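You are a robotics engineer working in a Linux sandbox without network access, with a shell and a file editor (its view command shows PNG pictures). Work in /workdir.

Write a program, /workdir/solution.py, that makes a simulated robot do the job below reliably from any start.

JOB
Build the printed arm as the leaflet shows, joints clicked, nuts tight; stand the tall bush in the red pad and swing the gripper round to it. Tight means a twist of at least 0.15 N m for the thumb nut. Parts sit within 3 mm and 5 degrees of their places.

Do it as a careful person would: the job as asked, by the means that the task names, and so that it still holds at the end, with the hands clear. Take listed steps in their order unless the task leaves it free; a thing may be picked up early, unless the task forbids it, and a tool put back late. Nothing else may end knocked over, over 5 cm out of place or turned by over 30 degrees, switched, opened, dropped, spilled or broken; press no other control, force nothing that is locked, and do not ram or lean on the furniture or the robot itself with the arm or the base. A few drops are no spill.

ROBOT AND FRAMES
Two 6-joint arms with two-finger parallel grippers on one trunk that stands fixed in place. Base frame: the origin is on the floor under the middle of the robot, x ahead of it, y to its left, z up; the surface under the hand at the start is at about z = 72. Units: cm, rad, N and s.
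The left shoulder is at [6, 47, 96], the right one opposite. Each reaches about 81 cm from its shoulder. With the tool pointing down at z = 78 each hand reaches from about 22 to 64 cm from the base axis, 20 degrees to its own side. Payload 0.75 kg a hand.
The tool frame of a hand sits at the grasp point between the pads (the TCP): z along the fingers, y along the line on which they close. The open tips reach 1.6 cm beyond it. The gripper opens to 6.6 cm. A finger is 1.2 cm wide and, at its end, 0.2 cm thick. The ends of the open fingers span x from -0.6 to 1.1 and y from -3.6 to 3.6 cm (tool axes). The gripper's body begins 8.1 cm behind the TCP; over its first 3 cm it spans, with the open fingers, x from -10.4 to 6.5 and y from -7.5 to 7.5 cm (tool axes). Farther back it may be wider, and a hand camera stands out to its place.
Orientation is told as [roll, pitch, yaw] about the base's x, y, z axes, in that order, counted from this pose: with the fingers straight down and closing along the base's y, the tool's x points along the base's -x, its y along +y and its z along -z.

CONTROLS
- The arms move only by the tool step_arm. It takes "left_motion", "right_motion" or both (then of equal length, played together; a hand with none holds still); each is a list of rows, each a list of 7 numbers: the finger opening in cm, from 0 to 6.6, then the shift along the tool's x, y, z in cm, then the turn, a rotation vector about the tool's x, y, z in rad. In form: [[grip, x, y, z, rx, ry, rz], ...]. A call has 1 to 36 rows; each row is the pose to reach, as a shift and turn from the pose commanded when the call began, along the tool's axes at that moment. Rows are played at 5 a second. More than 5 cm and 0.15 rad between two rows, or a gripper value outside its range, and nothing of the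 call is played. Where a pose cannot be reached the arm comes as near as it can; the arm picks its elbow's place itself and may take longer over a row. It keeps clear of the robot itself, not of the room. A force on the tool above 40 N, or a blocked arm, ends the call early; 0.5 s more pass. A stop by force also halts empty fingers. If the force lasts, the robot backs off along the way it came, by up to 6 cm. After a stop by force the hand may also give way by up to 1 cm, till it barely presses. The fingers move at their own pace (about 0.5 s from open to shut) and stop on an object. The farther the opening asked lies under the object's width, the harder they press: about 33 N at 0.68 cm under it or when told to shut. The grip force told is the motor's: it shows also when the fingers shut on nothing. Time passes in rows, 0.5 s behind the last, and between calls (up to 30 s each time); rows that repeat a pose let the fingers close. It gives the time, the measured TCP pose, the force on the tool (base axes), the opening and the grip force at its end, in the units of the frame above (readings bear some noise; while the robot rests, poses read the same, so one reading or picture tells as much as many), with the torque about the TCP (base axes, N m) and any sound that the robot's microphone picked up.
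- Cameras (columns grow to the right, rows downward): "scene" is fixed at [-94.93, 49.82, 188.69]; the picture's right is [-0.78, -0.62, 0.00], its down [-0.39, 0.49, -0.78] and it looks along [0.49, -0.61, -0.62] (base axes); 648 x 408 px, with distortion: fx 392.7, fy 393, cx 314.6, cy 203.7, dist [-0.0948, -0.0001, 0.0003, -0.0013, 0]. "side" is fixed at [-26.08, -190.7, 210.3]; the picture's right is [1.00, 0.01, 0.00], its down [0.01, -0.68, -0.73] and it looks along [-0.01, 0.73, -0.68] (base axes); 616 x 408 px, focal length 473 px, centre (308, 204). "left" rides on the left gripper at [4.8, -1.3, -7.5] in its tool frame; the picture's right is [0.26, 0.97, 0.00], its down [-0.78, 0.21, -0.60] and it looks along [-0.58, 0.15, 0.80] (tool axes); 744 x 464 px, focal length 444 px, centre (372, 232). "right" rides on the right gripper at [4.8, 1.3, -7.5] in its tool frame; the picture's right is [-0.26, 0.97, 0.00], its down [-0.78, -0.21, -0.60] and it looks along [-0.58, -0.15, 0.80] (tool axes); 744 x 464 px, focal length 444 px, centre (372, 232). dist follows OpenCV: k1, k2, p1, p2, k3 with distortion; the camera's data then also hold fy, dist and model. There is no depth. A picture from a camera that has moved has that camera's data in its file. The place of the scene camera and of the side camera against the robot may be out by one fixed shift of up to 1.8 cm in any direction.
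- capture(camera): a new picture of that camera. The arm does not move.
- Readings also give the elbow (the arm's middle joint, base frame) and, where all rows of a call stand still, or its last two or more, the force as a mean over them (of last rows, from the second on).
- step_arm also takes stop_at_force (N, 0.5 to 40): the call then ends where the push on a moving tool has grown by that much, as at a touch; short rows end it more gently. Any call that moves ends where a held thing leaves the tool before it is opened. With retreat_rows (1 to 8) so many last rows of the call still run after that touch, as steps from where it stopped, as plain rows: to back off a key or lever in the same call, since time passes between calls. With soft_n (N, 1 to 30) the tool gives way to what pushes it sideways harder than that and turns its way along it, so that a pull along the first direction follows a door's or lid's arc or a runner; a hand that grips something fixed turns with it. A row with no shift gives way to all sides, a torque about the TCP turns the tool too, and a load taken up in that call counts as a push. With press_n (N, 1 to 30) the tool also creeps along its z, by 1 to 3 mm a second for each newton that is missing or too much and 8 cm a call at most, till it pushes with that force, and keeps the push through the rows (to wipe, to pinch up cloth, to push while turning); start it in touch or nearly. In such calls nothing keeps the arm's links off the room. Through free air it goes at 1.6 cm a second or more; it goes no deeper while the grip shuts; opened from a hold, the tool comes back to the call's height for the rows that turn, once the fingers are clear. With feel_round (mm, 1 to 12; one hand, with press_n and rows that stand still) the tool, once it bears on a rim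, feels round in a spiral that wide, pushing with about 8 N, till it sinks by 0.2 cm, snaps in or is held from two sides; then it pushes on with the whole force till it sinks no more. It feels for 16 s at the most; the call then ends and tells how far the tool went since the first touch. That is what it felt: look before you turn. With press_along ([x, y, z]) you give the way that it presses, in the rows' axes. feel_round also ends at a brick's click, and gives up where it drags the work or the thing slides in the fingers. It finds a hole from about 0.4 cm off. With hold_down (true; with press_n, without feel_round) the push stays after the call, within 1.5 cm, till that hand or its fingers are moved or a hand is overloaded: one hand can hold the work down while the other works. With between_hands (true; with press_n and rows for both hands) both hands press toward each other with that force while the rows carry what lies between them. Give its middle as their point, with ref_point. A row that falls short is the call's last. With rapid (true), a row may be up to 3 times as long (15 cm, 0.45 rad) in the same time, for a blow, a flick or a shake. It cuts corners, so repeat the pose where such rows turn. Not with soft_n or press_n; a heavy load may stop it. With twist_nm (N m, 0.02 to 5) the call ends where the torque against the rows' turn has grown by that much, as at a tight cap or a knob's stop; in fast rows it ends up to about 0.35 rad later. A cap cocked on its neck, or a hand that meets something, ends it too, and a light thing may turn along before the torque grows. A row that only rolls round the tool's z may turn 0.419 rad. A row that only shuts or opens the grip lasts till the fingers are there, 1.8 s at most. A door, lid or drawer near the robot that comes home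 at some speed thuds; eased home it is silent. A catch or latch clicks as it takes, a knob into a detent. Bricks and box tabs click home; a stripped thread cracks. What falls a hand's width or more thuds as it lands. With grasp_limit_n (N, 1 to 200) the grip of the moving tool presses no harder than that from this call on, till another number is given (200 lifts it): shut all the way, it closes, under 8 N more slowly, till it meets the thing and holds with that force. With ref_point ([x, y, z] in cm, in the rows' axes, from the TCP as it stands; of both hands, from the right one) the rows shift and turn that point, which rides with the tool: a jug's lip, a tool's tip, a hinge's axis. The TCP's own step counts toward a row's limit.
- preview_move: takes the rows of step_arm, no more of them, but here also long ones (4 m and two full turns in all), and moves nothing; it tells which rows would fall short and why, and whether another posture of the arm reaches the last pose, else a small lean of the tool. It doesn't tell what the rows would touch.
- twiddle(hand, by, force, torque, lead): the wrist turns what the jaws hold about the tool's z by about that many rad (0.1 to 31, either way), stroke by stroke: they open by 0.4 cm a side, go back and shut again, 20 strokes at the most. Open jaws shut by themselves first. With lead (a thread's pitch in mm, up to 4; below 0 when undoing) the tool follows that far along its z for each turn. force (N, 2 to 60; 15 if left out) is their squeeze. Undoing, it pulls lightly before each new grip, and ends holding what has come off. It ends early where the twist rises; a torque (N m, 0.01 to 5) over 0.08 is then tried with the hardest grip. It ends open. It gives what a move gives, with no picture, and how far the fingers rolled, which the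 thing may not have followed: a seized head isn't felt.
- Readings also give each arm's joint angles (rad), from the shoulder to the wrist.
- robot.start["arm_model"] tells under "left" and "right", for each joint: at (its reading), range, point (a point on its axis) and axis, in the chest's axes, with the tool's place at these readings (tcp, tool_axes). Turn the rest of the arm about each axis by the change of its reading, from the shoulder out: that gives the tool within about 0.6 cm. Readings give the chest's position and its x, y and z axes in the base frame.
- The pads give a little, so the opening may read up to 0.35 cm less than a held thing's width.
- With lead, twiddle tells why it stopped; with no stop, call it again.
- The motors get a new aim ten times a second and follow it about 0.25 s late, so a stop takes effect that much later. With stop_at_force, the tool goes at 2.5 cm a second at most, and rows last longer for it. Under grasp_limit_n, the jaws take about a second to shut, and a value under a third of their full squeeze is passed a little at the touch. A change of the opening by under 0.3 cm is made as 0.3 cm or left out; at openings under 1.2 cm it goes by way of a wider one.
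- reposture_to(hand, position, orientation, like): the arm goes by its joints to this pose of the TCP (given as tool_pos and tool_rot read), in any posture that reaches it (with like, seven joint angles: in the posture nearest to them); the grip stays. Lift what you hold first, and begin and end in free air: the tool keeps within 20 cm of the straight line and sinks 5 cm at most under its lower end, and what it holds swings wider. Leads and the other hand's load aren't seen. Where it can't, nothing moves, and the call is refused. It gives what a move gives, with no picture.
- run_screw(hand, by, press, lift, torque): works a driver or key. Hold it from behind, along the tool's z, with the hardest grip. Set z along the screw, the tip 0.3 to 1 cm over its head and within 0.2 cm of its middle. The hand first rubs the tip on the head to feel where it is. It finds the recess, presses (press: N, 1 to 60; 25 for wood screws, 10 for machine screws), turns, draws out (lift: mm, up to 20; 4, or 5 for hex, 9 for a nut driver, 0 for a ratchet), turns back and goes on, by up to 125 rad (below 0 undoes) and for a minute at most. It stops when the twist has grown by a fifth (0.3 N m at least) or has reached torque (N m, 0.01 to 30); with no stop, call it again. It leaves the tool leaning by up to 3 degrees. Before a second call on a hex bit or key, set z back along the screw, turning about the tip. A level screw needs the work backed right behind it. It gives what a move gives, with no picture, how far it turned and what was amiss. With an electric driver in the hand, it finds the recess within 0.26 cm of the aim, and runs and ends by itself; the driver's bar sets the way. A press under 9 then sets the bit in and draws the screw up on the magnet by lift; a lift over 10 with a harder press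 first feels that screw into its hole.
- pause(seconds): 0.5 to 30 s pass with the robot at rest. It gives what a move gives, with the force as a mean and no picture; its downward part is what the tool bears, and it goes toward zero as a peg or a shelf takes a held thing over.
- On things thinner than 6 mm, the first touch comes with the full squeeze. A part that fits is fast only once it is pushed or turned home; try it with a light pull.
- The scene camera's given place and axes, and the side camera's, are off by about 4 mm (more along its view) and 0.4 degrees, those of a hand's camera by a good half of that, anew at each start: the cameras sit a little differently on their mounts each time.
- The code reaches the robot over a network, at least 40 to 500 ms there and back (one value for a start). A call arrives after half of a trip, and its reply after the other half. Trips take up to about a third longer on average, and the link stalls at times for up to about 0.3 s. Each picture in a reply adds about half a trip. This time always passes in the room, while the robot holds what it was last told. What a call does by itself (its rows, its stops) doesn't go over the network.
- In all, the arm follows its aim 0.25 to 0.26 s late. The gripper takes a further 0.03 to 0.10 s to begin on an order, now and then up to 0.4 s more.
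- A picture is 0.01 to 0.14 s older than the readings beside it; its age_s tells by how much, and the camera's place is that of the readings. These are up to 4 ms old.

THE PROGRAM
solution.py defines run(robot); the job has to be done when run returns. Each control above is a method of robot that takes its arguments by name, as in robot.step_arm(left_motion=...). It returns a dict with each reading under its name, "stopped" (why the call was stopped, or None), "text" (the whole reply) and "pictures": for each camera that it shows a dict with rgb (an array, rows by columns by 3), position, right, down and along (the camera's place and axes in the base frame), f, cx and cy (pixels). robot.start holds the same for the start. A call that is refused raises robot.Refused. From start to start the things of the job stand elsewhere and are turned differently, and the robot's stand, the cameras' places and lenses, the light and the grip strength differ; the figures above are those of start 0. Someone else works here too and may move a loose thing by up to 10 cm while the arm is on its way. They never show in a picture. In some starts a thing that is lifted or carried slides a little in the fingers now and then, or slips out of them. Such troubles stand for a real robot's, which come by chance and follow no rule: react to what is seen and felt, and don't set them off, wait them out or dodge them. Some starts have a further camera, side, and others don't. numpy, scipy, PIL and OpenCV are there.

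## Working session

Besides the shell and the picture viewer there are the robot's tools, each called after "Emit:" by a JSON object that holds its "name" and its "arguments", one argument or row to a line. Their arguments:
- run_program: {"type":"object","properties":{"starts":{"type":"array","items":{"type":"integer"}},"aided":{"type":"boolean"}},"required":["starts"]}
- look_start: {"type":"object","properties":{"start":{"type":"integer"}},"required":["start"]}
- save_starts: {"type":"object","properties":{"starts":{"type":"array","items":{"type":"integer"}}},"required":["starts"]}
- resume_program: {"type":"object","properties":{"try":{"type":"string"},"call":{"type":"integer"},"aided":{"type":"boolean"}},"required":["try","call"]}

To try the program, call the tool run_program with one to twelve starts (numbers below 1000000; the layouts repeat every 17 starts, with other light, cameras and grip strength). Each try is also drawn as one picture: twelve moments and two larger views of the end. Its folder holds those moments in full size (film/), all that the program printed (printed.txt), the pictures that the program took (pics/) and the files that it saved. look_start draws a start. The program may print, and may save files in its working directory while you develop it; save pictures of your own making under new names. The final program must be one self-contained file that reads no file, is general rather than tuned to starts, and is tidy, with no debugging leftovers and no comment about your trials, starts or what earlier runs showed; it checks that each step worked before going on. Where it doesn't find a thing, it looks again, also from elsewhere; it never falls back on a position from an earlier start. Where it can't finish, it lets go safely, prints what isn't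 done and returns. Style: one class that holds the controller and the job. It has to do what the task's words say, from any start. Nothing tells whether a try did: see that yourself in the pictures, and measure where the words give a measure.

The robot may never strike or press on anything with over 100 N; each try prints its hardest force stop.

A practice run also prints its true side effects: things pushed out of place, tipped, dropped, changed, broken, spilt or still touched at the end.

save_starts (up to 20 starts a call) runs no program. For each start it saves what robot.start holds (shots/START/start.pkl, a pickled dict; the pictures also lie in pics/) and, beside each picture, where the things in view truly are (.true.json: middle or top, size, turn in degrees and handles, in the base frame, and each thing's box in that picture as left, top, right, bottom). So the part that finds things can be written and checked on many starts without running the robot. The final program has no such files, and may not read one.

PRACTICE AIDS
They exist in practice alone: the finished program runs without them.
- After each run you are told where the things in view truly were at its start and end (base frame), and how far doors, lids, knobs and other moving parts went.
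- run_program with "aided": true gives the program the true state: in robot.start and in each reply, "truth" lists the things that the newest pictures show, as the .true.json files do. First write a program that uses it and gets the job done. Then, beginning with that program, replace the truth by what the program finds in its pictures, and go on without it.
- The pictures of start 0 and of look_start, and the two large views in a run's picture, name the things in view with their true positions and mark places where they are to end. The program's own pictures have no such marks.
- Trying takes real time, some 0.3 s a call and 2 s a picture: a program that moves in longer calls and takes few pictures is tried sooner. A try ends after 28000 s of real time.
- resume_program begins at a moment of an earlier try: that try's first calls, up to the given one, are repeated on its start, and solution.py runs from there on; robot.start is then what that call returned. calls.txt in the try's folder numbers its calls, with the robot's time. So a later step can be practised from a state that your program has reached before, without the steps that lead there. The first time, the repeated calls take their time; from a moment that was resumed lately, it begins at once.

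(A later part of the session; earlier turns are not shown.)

```bash
cd /workdir; ls; wc -l src/*.py dev/*.py; cat dev/resume.txt dev/cfg.txt; cat src/p1.py
```

```text
crop.py
dev
lab.py
mk.sh
mont.py
pics
runs
shots
solution.py
src
start0
v
   469 src/p1.py
   312 src/p2.py
   289 src/p3.py
   225 src/p4.py
   192 src/p5.py
   479 src/p6.py
    75 dev/ba.py
    12 dev/camu.py
    33 dev/du.py
    29 dev/e.py
    14 dev/e10.py
    18 dev/e11.py
    34 dev/e12.py
    25 dev/e12lib.py
    33 dev/e13.py
    28 dev/e14.py
    34 dev/e15.py
    32 dev/e16.py
    18 dev/e3.py
    18 dev/e4.py
    20 dev/e5.py
   245 dev/geo.py
     3 dev/hand_try.py
    75 dev/harness.py
     5 dev/ld.py
    66 dev/lib0.py
    24 dev/main.py
    44 dev/models0.py
    18 dev/off.py
    14 dev/plot.py
     6 dev/sub.py
    26 dev/t1.py
    20 dev/t10.py
    16 dev/t11.py
    27 dev/t12.py
     7 dev/t13.py
    26 dev/t2.py
    25 dev/t20.py
     9 dev/t21.py
    47 dev/t22.py
    10 dev/t23.py
    29 dev/t24.py
    22 dev/t24b.py
    13 dev/t25.py
    15 dev/t26.py
    11 dev/t27.py
     9 dev/t28.py
     7 dev/t29.py
    30 dev/t3.py
    13 dev/t30.py
    11 dev/t31.py
    21 dev/t32.py
     9 dev/t33.py
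    16 dev/t34.py
     8 dev/t35.py
     9 dev/t36.py
    10 dev/t37.py
    12 dev/t38.py
    14 dev/t39.py
    45 dev/t4.py
    14 dev/t40.py
    12 dev/t41.py
    10 dev/t42.py
    13 dev/t43.py
    11 dev/t44.py
    38 dev/t5.py
    10 dev/t6.py
    46 dev/t7.py
    18 dev/t8.py
    11 dev/t9.py
  3589 total
028_start12 1226
till=16
"""Build the printed arm, stand the bush in the red pad and swing the gripper round to it.

Units are cm, rad and N. A pose is a 4x4 matrix; a twist is a shift and a turn, six numbers.
One Kalman filter holds the poses of all things and the errors of both arms. It is fed by
matching the edges of solid models in the pictures of the two hand cameras.
"""
from functools import lru_cache
from itertools import product
from types import SimpleNamespace as Record

import cv2
import numpy as np
from numpy.linalg import norm
from scipy.linalg import block_diag
from scipy.ndimage import binary_fill_holes
from scipy.optimize import lsq_linear
from scipy.spatial import ConvexHull
from scipy.spatial.transform import Rotation

X, Y, Z = np.eye(3)
HERE = np.eye(4)
PI = np.pi
TABLE = 72.0
OPEN = 6.6
OTHER = {"left": "right", "right": "left"}


# ------------------------------------------------------------------ rigid motions

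def turn(vector):
    pose = np.eye(4)
    pose[:3, :3] = cv2.Rodrigues(np.asarray(vector, float))[0]
    return pose


def shift(x=0.0, y=0.0, z=0.0):
    pose = np.eye(4)
    pose[:3, 3] = x, y, z
    return pose


def frame(x, y, z, origin):
    pose = shift(*origin)
    pose[:3, :3] = Rotation.from_matrix(np.array([x, y, z]).T).as_matrix()
    return pose


def inverse(pose):
    return np.linalg.inv(pose)


def carry(pose, points):
    """Points moved by one pose, or by each of a stack of poses."""
    origin = pose[..., None, :3, 3] if pose.ndim > 2 else pose[:3, 3]
    return np.asarray(points, float) @ np.swapaxes(pose[..., :3, :3], -1, -2) + origin


def pose_of(twist):
    return shift(*twist[:3]) @ turn(twist[3:])


def twist_of(pose):
    return np.r_[pose[:3, 3], Rotation.from_matrix(pose[:3, :3]).as_rotvec()]


def adjoint(pose):
    """The matrix that takes a twist in a pose's own axes to the frame that the pose counts from."""
    axes = pose[:3, :3]
    return np.block([[axes, np.cross(pose[:3, 3], axes.T).T], [np.zeros((3, 3)), axes]])


def blend(first, last, share):
    return first @ pose_of(share * twist_of(inverse(first) @ last))


def bearing(vector):
    return np.arctan2(vector[1], vector[0])


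def wrap(angle):
    return (angle + PI) % (2 * PI) - PI


def unit(vectors):
    return vectors / (norm(vectors, axis=-1, keepdims=True) + 1e-12)


def thin(items, most):
    """At most so many of the items, evenly picked."""
    return items if len(items) <= most else items[np.linspace(0, len(items) - 1, most).astype(int)]


# ------------------------------------------------------------------ solids

def rounded(*circles):
    """The outline round circles (x, y, radius) that are given anticlockwise."""
    circles = np.array(circles, float)
    gap = np.roll(circles, -1, 0) - circles
    normal = np.arctan2(gap[:, 1], gap[:, 0]) - np.arccos(-gap[:, 2] / np.hypot(gap[:, 0], gap[:, 1]))
    points = []
    for (x, y, radius), start, end in zip(circles, np.roll(normal, 1), normal):
        span = (end - start) % (2 * PI)
        angles = start + np.linspace(0, span, int(span / 0.27) + 2 if radius else 1)
        points += [(x + radius * np.cos(a), y + radius * np.sin(a)) for a in angles]
    return np.array(points)


def box(x0, x1, y0, y1, r=0.0):
    return rounded((x1 - r, y0 + r, r), (x1 - r, y1 - r, r), (x0 + r, y1 - r, r), (x0 + r, y0 + r, r))


def disc(x, y, radius, flat=None):
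    """A circle; with flat, a D that is cut off so far above its middle."""
    if flat is None:
        angles = np.arange(20) * PI / 10
    else:
        cut = np.arccos(flat / radius)
        angles = PI / 2 + np.linspace(cut, 2 * PI - cut, 16)
    return np.c_[x + radius * np.cos(angles), y + radius * np.sin(angles)]


def block(xs, ys, zs):
    return list(product(xs, ys, zs))


def spread(start, end, spacing):
    count = max(1, round(norm(end - start) / spacing))
    return start + (np.arange(count)[:, None] + 0.5) / count * (end - start)


def edge(start, end, first, second, smooth=False, pose=HERE):
    """Rows along an edge: point, direction, the normals of its two faces, and whether it is smooth."""
    start, end = carry(pose, [start, end])
    points = spread(start, end, 0.17)
    rest = np.r_[unit(end - start), pose[:3, :3] @ first, pose[:3, :3] @ second, smooth]
    return np.c_[points, np.tile(rest, (len(points), 1))]


def sides(outline, level):
    """The start, end and outward normal of each side of an outline that lies at a level."""
    ring = np.c_[outline, np.full(len(outline), level)]
    ahead = np.roll(ring, -1, 0)
    return ring, ahead, np.cross(unit(ahead - ring), Z)


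def solid(prisms=(), holes=(), plain=(), hulls=(), marks=()):
    """A rigid body of convex pieces.

    prisms are (outline, bottom, top[, pose]); their edges are looked for in pictures, and so are
    the rims of holes (outline, level, side) and the marks (start, end, normal). plain prisms and
    hulls (lists of corners) only take up room.
    """
    pieces, edges = [np.array(corners, float) for corners in hulls], [np.zeros((0, 13))]
    for number, (outline, bottom, top, *pose) in enumerate([*prisms, *plain]):
        pose = pose[0] if pose else HERE
        (low, low_next, normals), (high, high_next, _) = sides(outline, bottom), sides(outline, top)
        pieces.append(carry(pose, np.r_[low, high]))
        for i, normal in enumerate(normals if number < len(prisms) else ()):
            edges += [edge(low[i], low_next[i], -Z, normal, False, pose),
                      edge(high[i], high_next[i], Z, normal, False, pose),
                      edge(low[i], high[i], normals[i - 1], normal, normals[i - 1] @ normal > 0.9, pose)]
    planes, skin = [], []
    for corners in pieces:
        hull = ConvexHull(corners)
        planes.append(hull.equations[np.unique(hull.equations.round(4) + 0.0, axis=0, return_index=True)[1]])
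        pairs = {tuple(sorted(pair)) for a, b, c in hull.simplices for pair in ((a, b), (b, c), (a, c))}
        skin += [corners] + [spread(corners[a], corners[b], 0.3) for a, b in sorted(pairs)]
    corners, skin = np.concatenate(pieces), np.concatenate(skin)
    centre = (corners.min(0) + corners.max(0)) / 2
    radius = norm(corners - centre, axis=1).max()
    grid = np.floor(skin / np.clip(radius / 12, 0.3, 1.0))
    body = Record(pieces=pieces, corners=corners, centre=centre, radius=radius, planes=np.concatenate(planes),
                  starts=np.cumsum([0] + [len(p) for p in planes[:-1]]),
                  skin=skin[np.unique(grid, axis=0, return_index=True)[1]])
    edges = np.concatenate(edges)
    rims = [edge(a, b, side * Z, side * Z) for outline, level, side in holes for a, b, _ in zip(*sides(outline, level))]
    lines = [edge(a, b, normal, normal) for a, b, normal in marks]
    body.edges = np.concatenate([edges[real_edges(body, edges)], *rims, *lines])
    return body


def real_edges(body, edges):
    """False for the seams between pieces and for edges that are buried."""
    point, first, second = edges[:, :3], 0.03 * edges[:, 6:9], 0.03 * edges[:, 9:12]
    square = (np.abs(np.sum(first * second, 1)) < 2e-4)[:, None]
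    steps = first - second * square, second - first * square, first + second
    a, b, c = (distance(body, point + step) < -1e-3 for step in steps)
    return ~(a | b) | (c & (a != b))


def distance(body, points):
    """A lower bound of each point's distance from a body; below zero inside it."""
    heights = points @ body.planes[:, :3].T + body.planes[:, 3]
    return np.maximum.reduceat(heights, body.starts, axis=-1).min(-1)


def gaps(first, poses, second, enough):
    """The room between two bodies for a stack of poses of the first in the second's frame."""
    room = np.full(len(poses), float(enough))
    for body, other, placed in ((first, second, poses), (second, first, inverse(poses))):
        near = np.flatnonzero(distance(other, carry(placed, [body.centre])[:, 0]) < body.radius + enough)
        points = carry(placed[near], body.skin)
        low, high = other.corners.min(0) - enough, other.corners.max(0) + enough
        which, index = np.nonzero(np.all((points > low) & (points < high), -1))
        np.minimum.at(room, near[which], distance(other, points[which, index]))
    return room


def hides(body, points, eye, margin=0.0):
    """Whether a body stands between the eye and each point; all count in the body's frame."""
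    hidden = np.zeros(len(points), bool)
    sight = unit(points - eye)
    near = np.flatnonzero(norm(np.cross(sight, body.centre - eye), axis=1) < body.radius + margin)
    height = points[near] @ body.planes[:, :3].T + body.planes[:, 3] - margin
    rise = body.planes[:, :3] @ eye + body.planes[:, 3] - margin - height
    crossing = -height / np.where(np.abs(rise) < 1e-9, 1e-9, rise)
    enter = np.maximum.reduceat(np.where(rise < 0, crossing, -np.inf), body.starts, axis=1)
    leave = np.minimum.reduceat(np.where(rise >= 0, crossing, np.inf), body.starts, axis=1)
    least = 0.06 / norm(eye - points[near], axis=1, keepdims=True)
    hidden[near] = np.any(np.maximum(enter, least) < np.minimum(leave, 1), 1)
    return hidden


def outline_from(body, eye, most):
    """The edge rows of a body that show from a point in its frame."""
    edges = body.edges
    sight = unit(eye - edges[:, :3])
    first, second = np.sum(sight * edges[:, 6:9], 1) > 0, np.sum(sight * edges[:, 9:12], 1) > 0
    facing = np.where(edges[:, 12] > 0, first != second, first | second)
    edges = thin(edges[facing & (np.abs(np.sum(sight * edges[:, 3:6], 1)) < 0.95)], most)
    return edges[~hides(body, edges[:, :3] + 0.008 * (edges[:, 6:9] + edges[:, 9:12]), eye)]


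# ------------------------------------------------------------------ pictures

FEWEST = 15
HUES = {"table": (0, 0), "cream": (0.26, 0), "grey": (0.22, 0.18), "blue": (-0.22, 0.7),
        "orange": (0.8, -0.58), "brass": (0.42, -0.95), "red": (1.3, 0.15), "olive": (0.1, -0.7)}


def view_of(picture):
    """A picture made ready for matching: its edges, and its colours judged against the table's."""
    smooth = cv2.GaussianBlur(np.asarray(picture["rgb"], np.float32), (0, 0), 0.9)
    gx, gy = (cv2.Scharr(smooth, cv2.CV_32F, *order, scale=1 / 32) for order in ((1, 0), (0, 1)))
    tensor = np.dstack([np.einsum("ijk,ijk->ij", a, b) for a, b in ((gx, gx), (gx, gy), (gy, gy))])
    return Record(smooth=smooth, tensor=tensor, fields={}, colours=None, focus=picture["f"],
                  grain=max(0.6, float(np.sqrt(np.median(tensor[::3, ::3, 0] + tensor[::3, ::3, 2])))),
                  centre=np.array([picture["cx"], picture["cy"]]) - 0.5, size=np.array(smooth.shape[1::-1]),
                  told=frame(picture["right"], picture["down"], picture["along"], picture["position"]))


def colours_of(view):
    """A mask for each colour that the parts have."""
    if view.colours is None:
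        light = view.smooth + 4
        hue = np.log(light[..., ::2] / light[..., 1:2])
        green = np.all(np.abs(hue - [-0.25, -0.17]) < [0.14, 0.14], -1) & (light[..., 1] > 50)
        enough = green.sum() > 3000
        hue -= np.median(hue[green], 0) if enough else np.float32([-0.23, -0.16])
        level = np.median(light[..., 1][green]) if enough else 135
        nearest = np.argmin([(hue[..., 0] - a) ** 2 + (hue[..., 1] - b) ** 2 for a, b in HUES.values()], 0)
        masks = {name: nearest == number for number, name in enumerate(HUES)}
        dull = masks["table"] | masks["grey"] | masks["cream"]
        masks["black"] = (masks["grey"] & (light[..., 1] < 0.7 * level)) | (dull & (light[..., 1] < 0.3 * level))
        masks["cream"] |= light[..., 0] > 240
        masks["brass"] |= masks["olive"]
        masks["metal"] = masks["grey"] | masks["black"] | masks["brass"] | (dull & (light[..., 0] > 1.25 * level))
        masks["grey"] = (masks["grey"] & (light[..., 1] > 0.35 * level)) | (light[..., 2] > 240)
        view.colours = masks
    return view.colours


def project(view, points):
    """The pixels of points that are given in the camera's frame."""
    return view.centre + view.focus * points[..., :2] / np.maximum(points[..., 2:], 0.1)


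def within(view, pixels, border=3):
    return np.all((pixels > border) & (pixels < view.size - 1 - border), -1)


def sample(view, image, pixels, *layer):
    column, row = np.moveaxis(np.clip(pixels + 0.5, 0, view.size - 1).astype(int), -1, 0)
    return image[(*layer, row, column)]


def contrast(view, tensor, nx, ny):
    """How steep the picture is across a normal, and how clearly that is an edge (0 to 1)."""
    across = np.maximum(tensor[..., 0] * nx * nx + 2 * tensor[..., 1] * nx * ny + tensor[..., 2] * ny * ny, 0)
    along = np.maximum(tensor[..., 0] + tensor[..., 2] - across, 0)
    strength = np.maximum(np.sqrt(across) - 1.5 * np.sqrt(along) - 1.2 * view.grain, 0)
    return np.sqrt(across), strength / (strength + 3 * view.grain + 2)


def nearness(view, pixels, normals, reach=1):
    """For each pixel, whether an edge with about that normal runs within reach (0 to 1)."""
    if 0 not in view.fields:
        view.fields[0] = [contrast(view, view.tensor, float(np.cos(a)), float(np.sin(a)))[1] for a in np.arange(8) * PI / 8]
    if reach not in view.fields:
        patch = np.ones((2 * reach + 1, 2 * reach + 1))
        view.fields[reach] = np.array([cv2.GaussianBlur(cv2.dilate(a, patch), (0, 0), 0.5 + reach) for a in view.fields[0]])
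    layer = np.round(np.arctan2(normals[..., 1], normals[..., 0]) * 8 / PI).astype(int) % 8
    return sample(view, view.fields[reach], pixels, layer)


def match(view, pixels, normals, blur):
    """For each edge point, how far off along its normal the picture's edge is, and a weight."""
    steps = np.arange(-int(2.5 * blur) - 2, int(2.5 * blur) + 3.0)
    places = (pixels[:, None] + steps[:, None] * normals[:, None]).astype(np.float32)
    tensor = cv2.remap(view.tensor, places, None, cv2.INTER_LINEAR, borderMode=cv2.BORDER_REPLICATE)
    steep, clear = contrast(view, tensor, normals[:, :1], normals[:, 1:])
    before, here, after = steep[:, :-2], steep[:, 1:-1], steep[:, 2:]
    peak = (here >= before) & (here > after)
    offsets = steps[1:-1] + peak * 0.5 * (before - after) / np.minimum(before - 2 * here + after, -1e-6)
    likely = peak * clear[:, 1:-1] * np.exp(-0.5 * (offsets / blur) ** 2)
    best = np.argmax(likely, 1)[:, None]
    return np.take_along_axis(offsets, best, 1)[:, 0], np.take_along_axis(likely, best, 1)[:, 0]


def edge_terms(view, pose, edges):
    """Pixels and normals of the edges of a body at a pose in the camera's frame, and how far
    each would move along its normal for a twist of the body in its own axes."""
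    points = carry(pose, edges[:, :3])
    plane = np.cross(points, edges[:, 3:6] @ pose[:3, :3].T)
    plane /= norm(plane[:, :2], axis=1, keepdims=True) + 1e-9
    pull = (plane * view.focus / np.maximum(points[:, 2:], 1)) @ pose[:3, :3]
    return project(view, points), plane[:, :2], np.c_[pull, np.cross(edges[:, :3], pull)]


def information(pose, edges, rates, weights):
    """The information on a body's twist in weighted edges, and the matrix that turns their offsets into a pull.

    The edges' errors are alike for the most part, so there is a floor under what any number of them tells.
    """
    weighted = rates.T * weights * 2 / (1 + len(edges) / 60)
    middle = carry(pose, edges[:, :3].mean(0))
    axes = adjoint(inverse(pose) @ shift(*middle))
    floor = axes * np.square([0.01, 0.01, 0.003 * middle[2], 0.004, 0.004, 0.002]) @ axes.T
    weighted = np.linalg.solve(np.eye(6) + weighted @ rates @ floor, weighted)
    return weighted @ rates, weighted


def evidence(view, pose, edges, blur):
    """What a picture says of a twist of a body: information, pull, and how well the edges fit."""
    pixels, normals, rates = edge_terms(view, pose, edges)
    offsets, weights = match(view, pixels, normals, blur)
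    info, pulling = information(pose, edges, rates, weights / blur ** 2)
    return info, pulling @ offsets, weights.mean()


def anchored(doubt, pose, point, sigma):
    """What is left of the doubt in a body's pose when it is known where a point of it shows."""
    sight = unit(carry(pose, point))
    across = (np.eye(3) - np.outer(sight, sight)) @ pose[:3, :3] @ adjoint(shift(*-point))[:3]
    return doubt - doubt @ across.T @ np.linalg.solve(across @ doubt @ across.T + sigma ** 2 * np.eye(3), across @ doubt)


def best_twist(view, pose, edges, doubt):
    """Searches the three ways in which a body's outline is most in doubt."""
    pixels, normals, rates = edge_terms(view, pose, edges)
    values, vectors = np.linalg.eigh(doubt)
    root = vectors * np.sqrt(np.maximum(values, 0))
    _, sizes, ways = np.linalg.svd(rates @ root / np.sqrt(len(rates)), full_matrices=False)
    reach = 1 if sizes[0] < 10 else 3
    counts = np.minimum(np.ceil(3 * sizes[:3] / (1 + 0.8 * reach)), [30, 24, 5]).astype(int)
    grid = np.array(np.meshgrid(*[np.linspace(-3, 3, 2 * n + 1) for n in counts])).reshape(3, -1).T
    grid = grid[norm(grid, axis=1) < 3.3]
    flows = [project(view, carry(pose @ pose_of(0.01 * root @ way), edges[:, :3])) - pixels for way in ways[:3]]
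    moved = np.float32(pixels) + np.tensordot(np.float32(grid), 100 * np.float32(flows), 1)
    merit = np.where(within(view, moved), nearness(view, moved, normals, reach), 0.2).mean(1)
    return root @ ways[:3].T @ grid[np.argmax(merit - 0.008 * np.sum(grid ** 2, 1))]


def fit(view, pose, shown, doubt):
    """Fits a body to a picture, from a pose in the camera's frame that is in doubt by a covariance.

    shown gives the body's visible edges for a pose. The result holds the fitted pose, what the
    picture says of a twist from there, and a score from 0 to 1.
    """
    edges, twist = shown(pose), np.zeros(6)
    if len(edges) < FEWEST:
        return None
    rates = edge_terms(view, pose, edges)[2]
    scatter = np.sqrt(np.mean(np.sum(rates @ doubt * rates, 1)))
    if scatter > 1.5:
        twist = best_twist(view, pose, thin(edges, 90), doubt)
    for blur in (7, 5, 4, 3.5, 2.5, 2, 1.5, 1.2, 1, 1)[0 if scatter > 25 else 1 if scatter > 8 else 4:]:
        if blur in (4, 2.5, 1.2):
            edges = shown(pose @ pose_of(twist))
            if len(edges) < FEWEST:
                return None
        info, pull, _ = evidence(view, pose @ pose_of(twist), edges, blur)
        twist = doubt @ np.linalg.solve(np.eye(6) + info @ doubt, pull + info @ twist)
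    info, pull, score = evidence(view, pose @ pose_of(twist), edges, 1)
    return Record(pose=pose @ pose_of(twist), info=info, pull=pull, score=score, edges=edges, scatter=scatter,
                  surprise=np.sqrt(twist @ np.linalg.solve(doubt + 1e-10 * np.eye(6), twist)))


def tint(view, kind, poses):
    """For a stack of poses in the camera's frame: the share of a thing that is in sight, and the
    share of that which has the right colour (of its worst colour)."""
    shares, sighted = [], []
    for colour, points in kind.colours.items():
        pixels = project(view, carry(poses, points))
        sighted.append(within(view, pixels) & sample(view, view.free, pixels))
        right = sighted[-1] & sample(view, colours_of(view)[colour], pixels)
        shares.append((right.sum(1) + 0.5) / (sighted[-1].sum(1) + 0.5))
    return np.concatenate(sighted, 1).mean(1), np.min(shares, 0)


def guesses(view, camera, kind, rest, most=6):
    """Poses on the table at which a thing of a kind may rest, by colour first and then by edges."""
    step, colour = kind.step, next(iter(kind.colours))
    spot, inward = carry(rest, kind.spot), inverse(camera)
    ground = np.dstack(np.meshgrid(np.arange(18, 85, step), np.arange(-55, 55, step), TABLE + spot[2])).reshape(-1, 3)
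    pixels = project(view, carry(inward, ground))
    mask = binary_fill_holes(cv2.medianBlur(np.uint8(colours_of(view)[colour] & view.free & view.unclaimed), 5))
    ground = ground[within(view, pixels) & sample(view, mask, pixels) & (unit(ground - camera[:3, 3])[:, 2] < -0.55)]
    found = []
    for yaw in [0] if kind.round else np.linspace(0, 2 * PI, int(2 * PI * kind.body.radius / step / 1.5), endpoint=False):
        poses = np.tile(turn(yaw * Z) @ shift(*-spot) @ rest, (len(ground), 1, 1))
        poses[:, :3, 3] += ground
        poses = inward @ poses
        sighted, right = tint(view, kind, poses)
        passed = (sighted >= max(0.65, kind.sighted - 0.1)) & (right > 0.72)
        poses, right = poses[passed], right[passed]
        cells = np.floor(poses[:, :3, 3] / 8) @ [1, 100, 10000]
        for cell in np.unique(cells):
            group = poses[cells == cell]
            middle = group[len(group) // 2]
            edges = outline_from(kind.body, inverse(middle)[:3, 3], 90)
            if len(edges) < FEWEST:
                continue
            pixels = project(view, carry(group, edges[:, :3]))
            near = nearness(view, pixels, edge_terms(view, middle, edges)[1], 1 if step < 0.45 else 3)
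            merit = np.where(within(view, pixels) & sample(view, view.free, pixels), near, 0.25).mean(1)
            merit *= right[cells == cell]
            found += [(merit[i], group[i]) for i in np.argsort(-merit)[:4 if kind.round else 1]]
    best = []
    for _, pose in sorted(found, key=lambda guess: -guess[0]):
        corners = carry(pose, kind.body.corners)
        if len(best) < most and all(norm(corners - carry(p, kind.body.corners), axis=1).max() > 4 * step for p in best):
            best.append(pose)
    return best


def silhouette(view, body, pose):
    drawn = np.zeros(view.size[::-1], np.uint8)
    for corners in body.pieces:
        points = carry(pose, corners)
        if points[:, 2].min() > 0.5:
            cv2.fillConvexPoly(drawn, cv2.convexHull(np.int32(project(view, points).round())), 1)
    return drawn


def grown(drawn, margin):
    return cv2.dilate(drawn, np.ones((2 * margin + 1, 2 * margin + 1))) > 0


def stands_out(view, kind, pose):
    """Three shares: of a thing in clear sight, of its silhouette in its colours, and of bare table round it."""
    drawn, masks = silhouette(view, kind.body, pose), colours_of(view)
    inside = ~grown(1 - drawn, 2) & view.free
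    ring = grown(drawn, 5) & ~grown(drawn, 2)
    bare = ring & view.free & view.unclaimed
    coloured = np.any([masks[colour] for colour in kind.colours], 0)
    framed = within(view, project(view, carry(pose, kind.body.skin))).mean()
    return (framed * view.free[ring].sum() / (ring.sum() + 1), coloured[inside].sum() / (inside.sum() + 5),
            masks["table"][bare].sum() / (bare.sum() + 20))
```

```bash
cd /workdir; cat src/p2.py
```

```text
# ------------------------------------------------------------------ the robot

UPPER_ARM, FOREARM, HAND, ELBOW_SET = 30.594, 30.0, 19.97, 0.1974
TIP = np.array([0.34, 0.0, 1.61])
LOWEST = np.array([-2.9, -1.7, 0.42, -2.95, 0.2, -2.95])
HIGHEST = np.array([2.9, 1.21, 3.0, 2.95, 2.1, 2.95])
ARM_ERRORS = np.r_[np.full(6, 0.035), 0, 0.025, 0.025, 0.02, 0.02, 0]
WANDER = np.array([0.2, 0.2, 0.2, 0.01, 0.01, 0.01])
MOUNT = np.array([0.14, 0.14, 0.3, 0.004, 0.004, 0.004])
FRICTION = np.array([0.0025, 0.012, 0.007, 0.0015, 0.002, 0.002])
STIFFNESS = np.array([7500, 28000, 28000, 4500, 8000, 1000])
DROOP = np.array([0, -0.008, -0.003, 0, -0.004, 0])
STRETCHED = np.array([0, 0.9, 1, 0, 1, 0])
BENDS = np.array([0, 0, 1, 0, 1, 0])
TRAVEL = np.array([1, 1, 1, 0.6, 0.6, 0.6])
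JAW_HULLS = [block((-0.15, 0.83), (0, 0.25), [1.61]) + block((-2.25, 2.05), (0.56, 2.72), [-4.3]),
             block((-2.25, 2.3), (0.5, 2.7), [-4.3]) + block((-2.9, 2.8), (0.5, 2.9), (-5.2, -8.1))]
JAW_LINES = [((-0.14, 0, 1.614), (0.83, 0, 1.614)), ((-0.14, 0, 1.614), (-1.784, 0.441, -3)),
             ((0.83, 0.25, 1.614), (1.778, 2.179, -3))]
PLATFORM = solid(hulls=[block((10, 21), (-64, 64), (74, 84))])
LINK = solid(hulls=[block((-3.2, 3.2), (-3.2, 3.2), (-FOREARM, 3.2))])


def spins(angles, axis):
    poses = np.tile(HERE, (len(angles), 1, 1))
    poses[:, :3, :3] = Rotation.from_rotvec(np.outer(angles, axis)).as_matrix()
    return poses


def chain(shoulder, joints):
    """For a stack of joint angles, the frames behind each of the six joints, and the tool's."""
    q = np.atleast_2d(joints).T
    waist = shift(*shoulder) @ spins(q[0], Z)
    upper = waist @ spins(q[1] + ELBOW_SET, Y)
    elbow = upper @ shift(z=UPPER_ARM) @ spins(q[2] - ELBOW_SET, Y)
    fore = elbow @ shift(z=FOREARM) @ spins(q[3], Z)
    wrist = fore @ spins(q[4], Y)
    hand = wrist @ spins(q[5], Z)
    return waist, upper, elbow, fore, wrist, hand, hand @ shift(z=HAND)


def forward(shoulder, joints):
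    return chain(shoulder, joints)[-1][0]


def jacobian(shoulder, joints):
    """The twist in the base frame for a turn of each joint, as columns."""
    frames = [pose[0] for pose in chain(shoulder, joints)]
    axes = [pose[:3, column] for pose, column in zip(frames, (2, 1, 1, 2, 1, 2))]
    return np.array([np.r_[np.cross(pose[:3, 3], axis), axis] for pose, axis in zip(frames, axes)]).T


def levers(shoulder, joints):
    """How hard the hand's weight pulls on each joint, from -1 to 1."""
    columns = jacobian(shoulder, joints)
    middle = carry(forward(shoulder, joints), -10 * Z)
    return (columns[2] + np.cross(columns[3:].T, middle)[:, 2]) / [60, 60, 40, 10, 10, 10]


def tool_reading(reply, hand):
    pose = shift(*reply[hand + "_tool_pos"])
    pose[:3, :3] = Rotation.from_euler("xyz", reply[hand + "_tool_rot"]).as_matrix() * [-1, 1, -1]
    return pose


def joint_reading(reply, hand):
    side = -1 if hand == "left" else 1
    return np.delete(reply[hand + "_joint angles"], 2) * [side, 1, 1, side, 1, side]


def densify(corners, step):
    """Joint angles along straight lines through corners."""
    corners = np.array(corners)
    legs = [np.linspace(a, b, 2 + int(norm((b - a) * TRAVEL) / step))[1:] for a, b in zip(corners, corners[1:])]
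    return np.concatenate([corners[:1], *legs])


def backward(shoulder, pose, like=None):
    """The joint angles for a pose of the tool, with the wrist bent the way it is in like."""
    x, y, z = pose[:3, 3] - HAND * pose[:3, 2] - shoulder
    span = np.clip(norm([x, y, z]), 10, UPPER_ARM + FOREARM - 1e-3)
    lean, waist = np.arctan2(np.hypot(x, y), z), np.arctan2(y, x)
    upper = lean - np.arccos((UPPER_ARM ** 2 + span ** 2 - FOREARM ** 2) / (2 * UPPER_ARM * span))
    fore = lean + np.arccos((FOREARM ** 2 + span ** 2 - UPPER_ARM ** 2) / (2 * FOREARM * span))
    rest = (turn(waist * Z) @ turn(fore * Y))[:3, :3].T @ pose[:3, :3]
    wrist = np.array([bearing(rest[:, 2]), np.arccos(np.clip(rest[2, 2], -1, 1)), np.arctan2(rest[2, 1], -rest[2, 0])])
    if like is not None:
        both = [like[3:] + wrap(angles - like[3:]) for angles in (wrist, wrist * [1, -1, 1] + [PI, 0, PI])]
        wrist = min(both, key=lambda angles: norm(angles - like[3:]))
    return np.r_[waist, upper - ELBOW_SET, fore - upper + ELBOW_SET, wrist]


def along(shoulder, poses, like):
    """The joint angles for a path of poses that starts near like."""
    path = [like]
    for pose in poses:
        path.append(backward(shoulder, pose, path[-1]))
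    return np.array(path[1:])


def slack(joints):
    """How far the nearest joint is from its limit, from full stretch or from a straight wrist."""
    return min(np.min(joints - LOWEST), np.min(HIGHEST - joints))


def pointing(azimuth, tilt, roll=0.0):
    """The tool's axes when it leans from straight down toward an azimuth; unrolled, the camera is below."""
    return turn(azimuth * Z) @ turn((PI - tilt) * Y) @ turn(roll * Z)


def parked(hand):
    side = 1 if hand == "left" else -1
    return shift(36, 30 * side, 104) @ pointing(-0.5 * side, 0.35)


@lru_cache(maxsize=None)
def jaws(opening):
    both = [np.array([1, side, 1]) for side in (1, -1)]
    lines = [(*(np.add(line, Y * opening / 2) * mirror), -Z) for line in JAW_LINES for mirror in both]
    return solid(hulls=[np.add(hull, Y * opening / 2) * mirror for hull in JAW_HULLS for mirror in both], marks=lines)


@lru_cache(maxsize=None)
def palm(hand):
    side = 1.3 if hand == "right" else -1.3
    bracket = [(x, y, z) for x, z in ((-9, -9.4), (-10.6, -11.8), (-6, -15), (-2, -14.6), (-2, -12)) for y in (-3, 3)]
    return solid(hulls=[block((-2.4, 2.4), (-7.5, 7.5), (-10.4, -7.9)), block((-3.2, 3.2), (-3.2, 3.2), (-20, -10)),
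                        block((2.4, 6.5), (side - 1.2, side + 1.2), (-9.5, -7.2)), bracket])


# ------------------------------------------------------------------ the things

SNAP = 25
ON_TABLE = np.array([1.5, 1.5, 0.02, 0.003, 0.003, 0.3])
GOOD = 0.3
FRONT = turn(X * PI / 2)
PAD = (7.13, -11.71)


def pegs(level):
    return [(disc(-0.9, 0, 0.5), level, level + 1.13), (disc(1.0, 0, 0.35), level, level + 1.13)]


def link(root, end, x, y, peg):
    return solid([(rounded((0, 0, root), (x, y, end)), 0, 1.2), (disc(x, y, 0.49, 0.31), 1.2, peg)],
                 [(disc(0, 0, 0.525, 0.33), level, side) for level, side in ((1.2, 1), (0, -1))])


def bracket_walls():
    spans = [((1.9, 3.1), (-2.6, -2.0), 5.4), ((1.9, 3.1), (-1.44, 2.6), 5.4),
             ((2.55, 3.1), (-2.0, -1.44), 5.4), ((1.9, 2.55), (-2.0, -1.44), 3.6)]
    return [(box(*sorted(np.multiply(xs, side)), *ys), 0, top) for xs, ys, top in spans for side in (1, -1)]


def kind(body, colours, count=1, rests=(HERE,), round_=False, sighted=0.95, filled=0.85, bare=0.85, score=0.48):
    """A sort of thing: its colour (or points for each of its colours), the ways in which it can
    rest on the table, and the share of it that has to be in sight for it to be recognised."""
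    if isinstance(colours, str):
        inner = np.concatenate([0.65 * piece + 0.35 * piece.mean(0) for piece in body.pieces if np.ptp(piece, axis=0).min() > 0.9])
        colours = {colours: thin(inner, 24)}
    colours = {colour: np.array(points, float) for colour, points in colours.items()}
    return Record(body=body, colours=colours, spot=next(iter(colours.values())).mean(0),
                  step=np.clip(body.radius / 20, 0.25, 1.0), count=count, rests=rests, round=round_, sighted=sighted, filled=filled, bare=bare, score=score)


def kind_of(name):
    return name.rstrip(" 12")


CORNERS = list(product((-7.5, 4.6), (-2.8, 2.8)))
NUT = solid([(disc(0, 0, 1.07), 0.4, 1.4), (disc(0, 0, 0.8), 0, 0.4)], [(disc(0, 0, 0.32), 1.4, 1)])
KINDS = {
    "stand": kind(solid(
        [(box(-9, 6, -3.85, 3.85), -1.53, -1), (box(-9, 6, -3.85, 3.85), -11.95, -11.43),
         (disc(*PAD, 1.9), -11.6, -11.17), (rounded((*PAD, 2.2), (4.67, -3.18, 1.24)), -11.95, -11.6),
         (disc(0, 0, 1.72), -8.9, -4.35)],
        [(disc(*PAD, 1.165), -11.17, 1)] + [(disc(x, y, 0.41), -0.95, 1) for x, y in CORNERS],
        [(disc(0, 0, 1.85), -4.35, -1.53)] + [(disc(x, y, 0.8), -11.43, -1.53) for x, y in CORNERS]),
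        {"red": np.c_[disc(*PAD, 1.55)[::2], np.full(10, -11.17)],
         "metal": [(6.3, -8.7, -11.6), (5.6, -6, -11.6), *block((-6, -2, 3), (-2, 2), [-1])]},
        rests=[shift(z=11.95)], sighted=0.6, bare=0.55, score=0.45),
    "hub": kind(solid(
        [(rounded((3.7, 0, 1), (0, 0, 2.3), (-3.7, 0, 1), (0, -1e-4, 2.3)), -0.82, 0.1),
         (disc(3.7, 0, 0.25), 0.1, 2.2), (disc(-3.7, 0, 0.25), 0.1, 2.2), (disc(0, -1.75, 0.25), 0.1, 0.97)]),
        {"metal": block((-2, 2), (-0.5, 0.5), [0])}, score=0.35),
    "leaflet": kind(solid(
        hulls=[block((-18.8, 18.8), (0, 18.7), [0]) + block((-18.8, 18.8), [13], [26.6])],
        marks=[((-18.8, 0, 0), (18.8, 0, 0), -Y)] + [((x, 0, 0), (x, 6.5, 13.3), -Y) for x in (-18.8, 18.8)]),
        {"table": block(np.linspace(-16, 16, 9), [-1], [0]), "grey": block(np.linspace(-17.5, 17.5, 11), [0.3], [0.6])},
        sighted=0.15, bare=0.7, score=0.65),
    "foot": kind(solid(
        [(box(-4.85, 4.85, -2.26, 2.26, 1.3), 0, 1.2), *pegs(1.2)],
        [(hole, level, side) for hole in (disc(3.7, 0, 0.335), disc(-3.7, 0, 0.335), disc(0, -1.75, 0.3))
         for level, side in ((1.2, 1), (0, -1))]), "cream"),
    "column": kind(solid(
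        [(box(-1.9, 1.9, -1.2, 1.2), 0, 8), *pegs(8)], [(disc(-0.9, 0, 0.53), 0, -1), (disc(1, 0, 0.38), 0, -1)]), "cream"),
    "bracket": kind(solid(
        [(box(-1.9, 1.9, -2.6, 2.6), 0, 1.76), *bracket_walls(),
         (disc(2.5, 0.42, 0.25), 5.4, 7.25), (disc(-2.5, 0.42, 0.25), 5.4, 7.25)],
        [(disc(-0.9, -0.57, 0.53), 0, -1), (disc(1, -0.57, 0.38), 0, -1)]), "cream", score=0.43),
    "motor": kind(solid(
        [(disc(0, 0, 1.85), -2.85, 0, FRONT), (disc(0, 0, 1.72), -6.83, -2.85, FRONT),
         (box(-2.5, 2.5, 0.1, 1.85), 0, 0.5, FRONT), (box(-1.85, 1.85, -1.8, 0.1), 0, 0.5, FRONT),
         (disc(0, 0, 0.79), 0.5, 1.49, FRONT), (disc(0, 0, 0.49, 0.31), 1.49, 2.58, FRONT)]),
        {"brass": block((-0.3, 0.3), [-1.2], [0.3]), "metal": block((-1, 1), (1, 3.5, 6), [0])},
        rests=[shift(z=1.88) @ turn(-0.025 * X)], filled=0.65, score=0.4),
    "clamp": kind(solid(
        [(box(-3.4, 3.4, -1.09, 1.09, 0.6), 0, 1)],
        [(disc(x, 0, 0.365), level, side) for x in (2.5, -2.5) for level, side in ((1, 1), (0, -1))]), "blue"),
    "brass nut": kind(NUT, "brass", 2, round_=True, score=0.45),
    "black nut": kind(NUT, "black", 2, round_=True, score=0.42),
    "upper arm": kind(link(2.0, 1.4, 9.5, -2, 3.12), "cream"),
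    "forearm": kind(link(1.5, 1.2, 2.5, -12.2, 2.2), "cream"),
    "cap": kind(solid([(disc(0, 0, 1.2), 0, 1.32)]), "blue", round_=True),
    "body": kind(solid(
        [(rounded((0, 0, 1.2), (-2.5, -1.4, 0.39), (-2.5, -2.6, 0.39), (2.5, -2.6, 0.39), (2.5, -1.4, 0.39)), 0, 1.2),
         (disc(2.1, -2, 0.39, 0.2), 1.2, 2.22), (disc(-2.1, -2, 0.39, 0.2), 1.2, 2.22)],
        [(disc(0, 0, 0.525, 0.33), level, side) for level, side in ((1.2, 1), (0, -1))]), "orange"),
    "finger": kind(solid(
        [(rounded((0, 0, 0.79), (-0.2, -6.24, 0.15), (0.2, -6.24, 0.15)), 0, 1.2)],
        [(disc(0, 0, 0.43, 0.235), level, side) for level, side in ((1.2, 1), (0, -1))]), "black", 2),
    "bush": kind(solid([(disc(0, 0, 1.055), 0, 3.58)], [(disc(0, 0, 0.615), 3.58, 1)]), "grey", round_=True),
}
HUB_START, HUB_RANGE = turn(0.262 * Z), 1.31

# Where a thing can be gripped: x, y, the height of the fingertips' lowest corner, the direction in
# which the jaws close (None: any), the width, a cost, and a turn of the whole grip about the y axis.
HANDLES = {
    "foot": [(0, 0, 0.25, PI / 2, 4.52, 0), (-0.9, 0, 1.4, None, 1.0, 2)],
    "column": [(0, 0, 5.6, PI / 2, 2.4, 0), (0, 0, 5.6, 0, 3.8, 0.2), (-0.9, 0, 8.2, None, 1.0, 3),
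               (0, 0, 3.4, 0, 3.8, 3), (0, 0, 3.4, PI / 2, 2.4, 3)],
    "bracket": [(0, 0, 0.3, PI / 2, 5.2, 0), (2.5, 0, 3.6, 0, 1.2, 2), (-2.5, 0, 3.6, 0, 1.2, 2),
                (2.5, 0.42, 5.9, None, 0.5, 4), (-2.5, 0.42, 5.9, None, 0.5, 4)],
    "motor": [(0, 1.9, -0.9, 0, 3.7, 3, n * PI / 4) for n in range(8)] + [(0, y, -0.9, 0, 3.44, 3, a) for y in (3.45, 3.9) for a in (-0.3, 0, 0.3)]
    + [(0, 6.1, -0.9, 0, 3.44, 0, a) for a in (-1.57, -1.3, 1.3, 1.57)],
    "clamp": [(0, 0, 0.18, PI / 2, 2.18, 0)] + [(x, 0, low, PI / 2, 2.18, 4) for x in (-2.4, 2.4) for low in (0.18, 0.6)],
    "brass nut": [(0, 0, 0.4, None, 2.14, 0)],
    "black nut": [(0, 0, 0.4, None, 2.14, 0)],
    "upper arm": [(0, 0, 0.2, 1.363, 4.0, 0), (9.5, -2, 1.6, None, 0.9, 4)],
    "forearm": [(0, 0, 0.45, 0.202, 3.0, 0)],
    "cap": [(0, 0, 0.45, None, 2.4, 0)],
    "body": [(0, -0.9, 0.45, PI / 2, 4.2, 0), (0, -2, 0.3, 0, 5.78, 3)],
    "finger": [(0, 0, 0.45, 0, 1.58, 0)],
    "bush": [(0, 0, 1.8, None, 2.11, 0)],
}

# The leaflet's steps: a part, what it goes on, its seat there, how far above the seat it comes free,
# the hardest push that it gets, and the heights and directions in which it is slid over sharp ledges.
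STEPS = [Record(kind=kind_, parent=parent, seat=seat, free=free, push=push, ledges=ledges) for kind_, parent, seat, free, push, *ledges in [
    ("foot", "hub", shift(0, 0, 0.2), 2.15, 10),
    ("brass nut", "foot", shift(3.7, 0, 1.2), 1.15, 5),
    ("brass nut", "foot", shift(-3.7, 0, 1.2), 1.15, 5),
    ("column", "foot", shift(0, 0, 1.2), 1.3, SNAP),
    ("bracket", "column", shift(0, 0.57, 8), 1.3, SNAP),
    ("motor", "bracket", shift(0, -1.47, 3.6), 3.7, 10, (3.6, X), (1.7, -Y)),
    ("clamp", "bracket", shift(0, 0.42, 5.45), 1.95, 10),
    ("black nut", "bracket", shift(2.5, 0.42, 6.45), 0.95, 5),
    ("black nut", "bracket", shift(-2.5, 0.42, 6.45), 0.95, 5),
    ("upper arm", "motor", shift(0, -1.5, 0) @ FRONT, 1.2, SNAP),
    ("forearm", "upper arm", shift(9.5, -2, 1.2), 2.1, SNAP),
    ("cap", "upper arm", shift(9.5, -2, 2.4), 0.9, SNAP),
    ("body", "forearm", shift(2.5, -12.2, 1.2), 1.2, SNAP),
    ("finger", "body", shift(2.1, -2, 1.2), 1.2, SNAP),
    ("finger", "body", shift(-2.1, -2, 1.2), 1.2, SNAP),
    ("bush", "stand", shift(*PAD, -11.6), 0.45, 2),
]]
PINCH = np.array([0.34, 0, 1.1])


def pinching(point, azimuth, tilt, roll=0.0, low=0.45):
    """The tool's pose for a grip in which the fingertips' lowest corner is so far above a point."""
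    return shift(*point) @ shift(z=low + 0.5 * (np.cos(tilt) + np.sin(tilt))) @ pointing(azimuth, tilt, roll) @ shift(*-PINCH)


@lru_cache(maxsize=None)
def grasps_of(kind_):
    """The ways to hold a thing, each with the tool's pose in the thing's frame."""
    body, found = KINDS[kind_].body, []
    for x, y, low, closing, width, cost, *rolled in HANDLES[kind_]:
        azimuths = np.arange(18) * PI / 9 if closing is None else (closing + PI / 2, closing - PI / 2)
        ways = list(product(azimuths, np.radians([0, 10, 20, 28, 35, 42, 48, 55, 62, 70, 80]), (0, PI)))
        poses = turn(sum(rolled) * Y) @ np.array([pinching((x, y, 0), *way, low) for way in ways])
        clear = gaps(jaws(round(width + 0.3, 1)), poses, body, 0.1) > 0.06
        clear &= np.minimum(gaps(palm("left"), poses, body, 0.7), gaps(palm("right"), poses, body, 0.7)) > 0.6
        found += [Record(pose=pose, width=width, cost=cost, tilt=tilt, roll=roll, opening=min(OPEN, width + 1.4))
                  for pose, (_, tilt, roll), good in zip(poses, ways, clear) if good]
    return found


def apart(lefts, rights):
    """For each pair of grasps of the left and of the right hand, the room that the two have to spare."""
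    room = np.full((len(lefts), len(rights)), np.inf)
    for (n, left), (width, opening) in product(enumerate(lefts), {(right.width, right.opening) for right in rights}):
        alike = [m for m, right in enumerate(rights) if right.width == width]
        poses = inverse(left.pose) @ np.array([rights[m].pose for m in alike])
        pairs = [(jaws(opening), jaws(left.opening), 0.25), (jaws(width), jaws(left.width), 0.25), (palm("right"), palm("left"), 3),
                 (jaws(opening), palm("left"), 1.5), (palm("right"), jaws(left.opening), 1.5)]
        room[n, alike] = np.min([gaps(first, poses, second, least + 1) - least for first, second, least in pairs], 0)
    return room


def twins(kind_):
    """The turns after which a thing looks the same."""
    count = 18 if KINDS[kind_].round else 2 if kind_ == "clamp" else 1
    return [turn(2 * PI * n / count * Z) for n in range(count)]


NAMES = [f"{name} {n + 1}" if sort.count > 1 else name for name, sort in KINDS.items() for n in range(sort.count)]
# The spots on the table that the left camera surveys, with the hand's azimuth and tilt; the right mirrors them.
SURVEY = [(44, 3, 0.3, 0.1), (33, 8, 0, -0.1), (33, 26, 0, -0.1), (48, 28, 0, 0), (50, 16, 0, 0.05), (60, 14, 0.6, 0.15)]
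APPROACH, HOVER, REGRASP = 6.0, 2.0, 3.0
THREAD, PITCH, TWIST, LEAN, DRAG, NUT_OPENING = 0.62, 0.08, 0.13, 25.0, 0.35, 3.0
```

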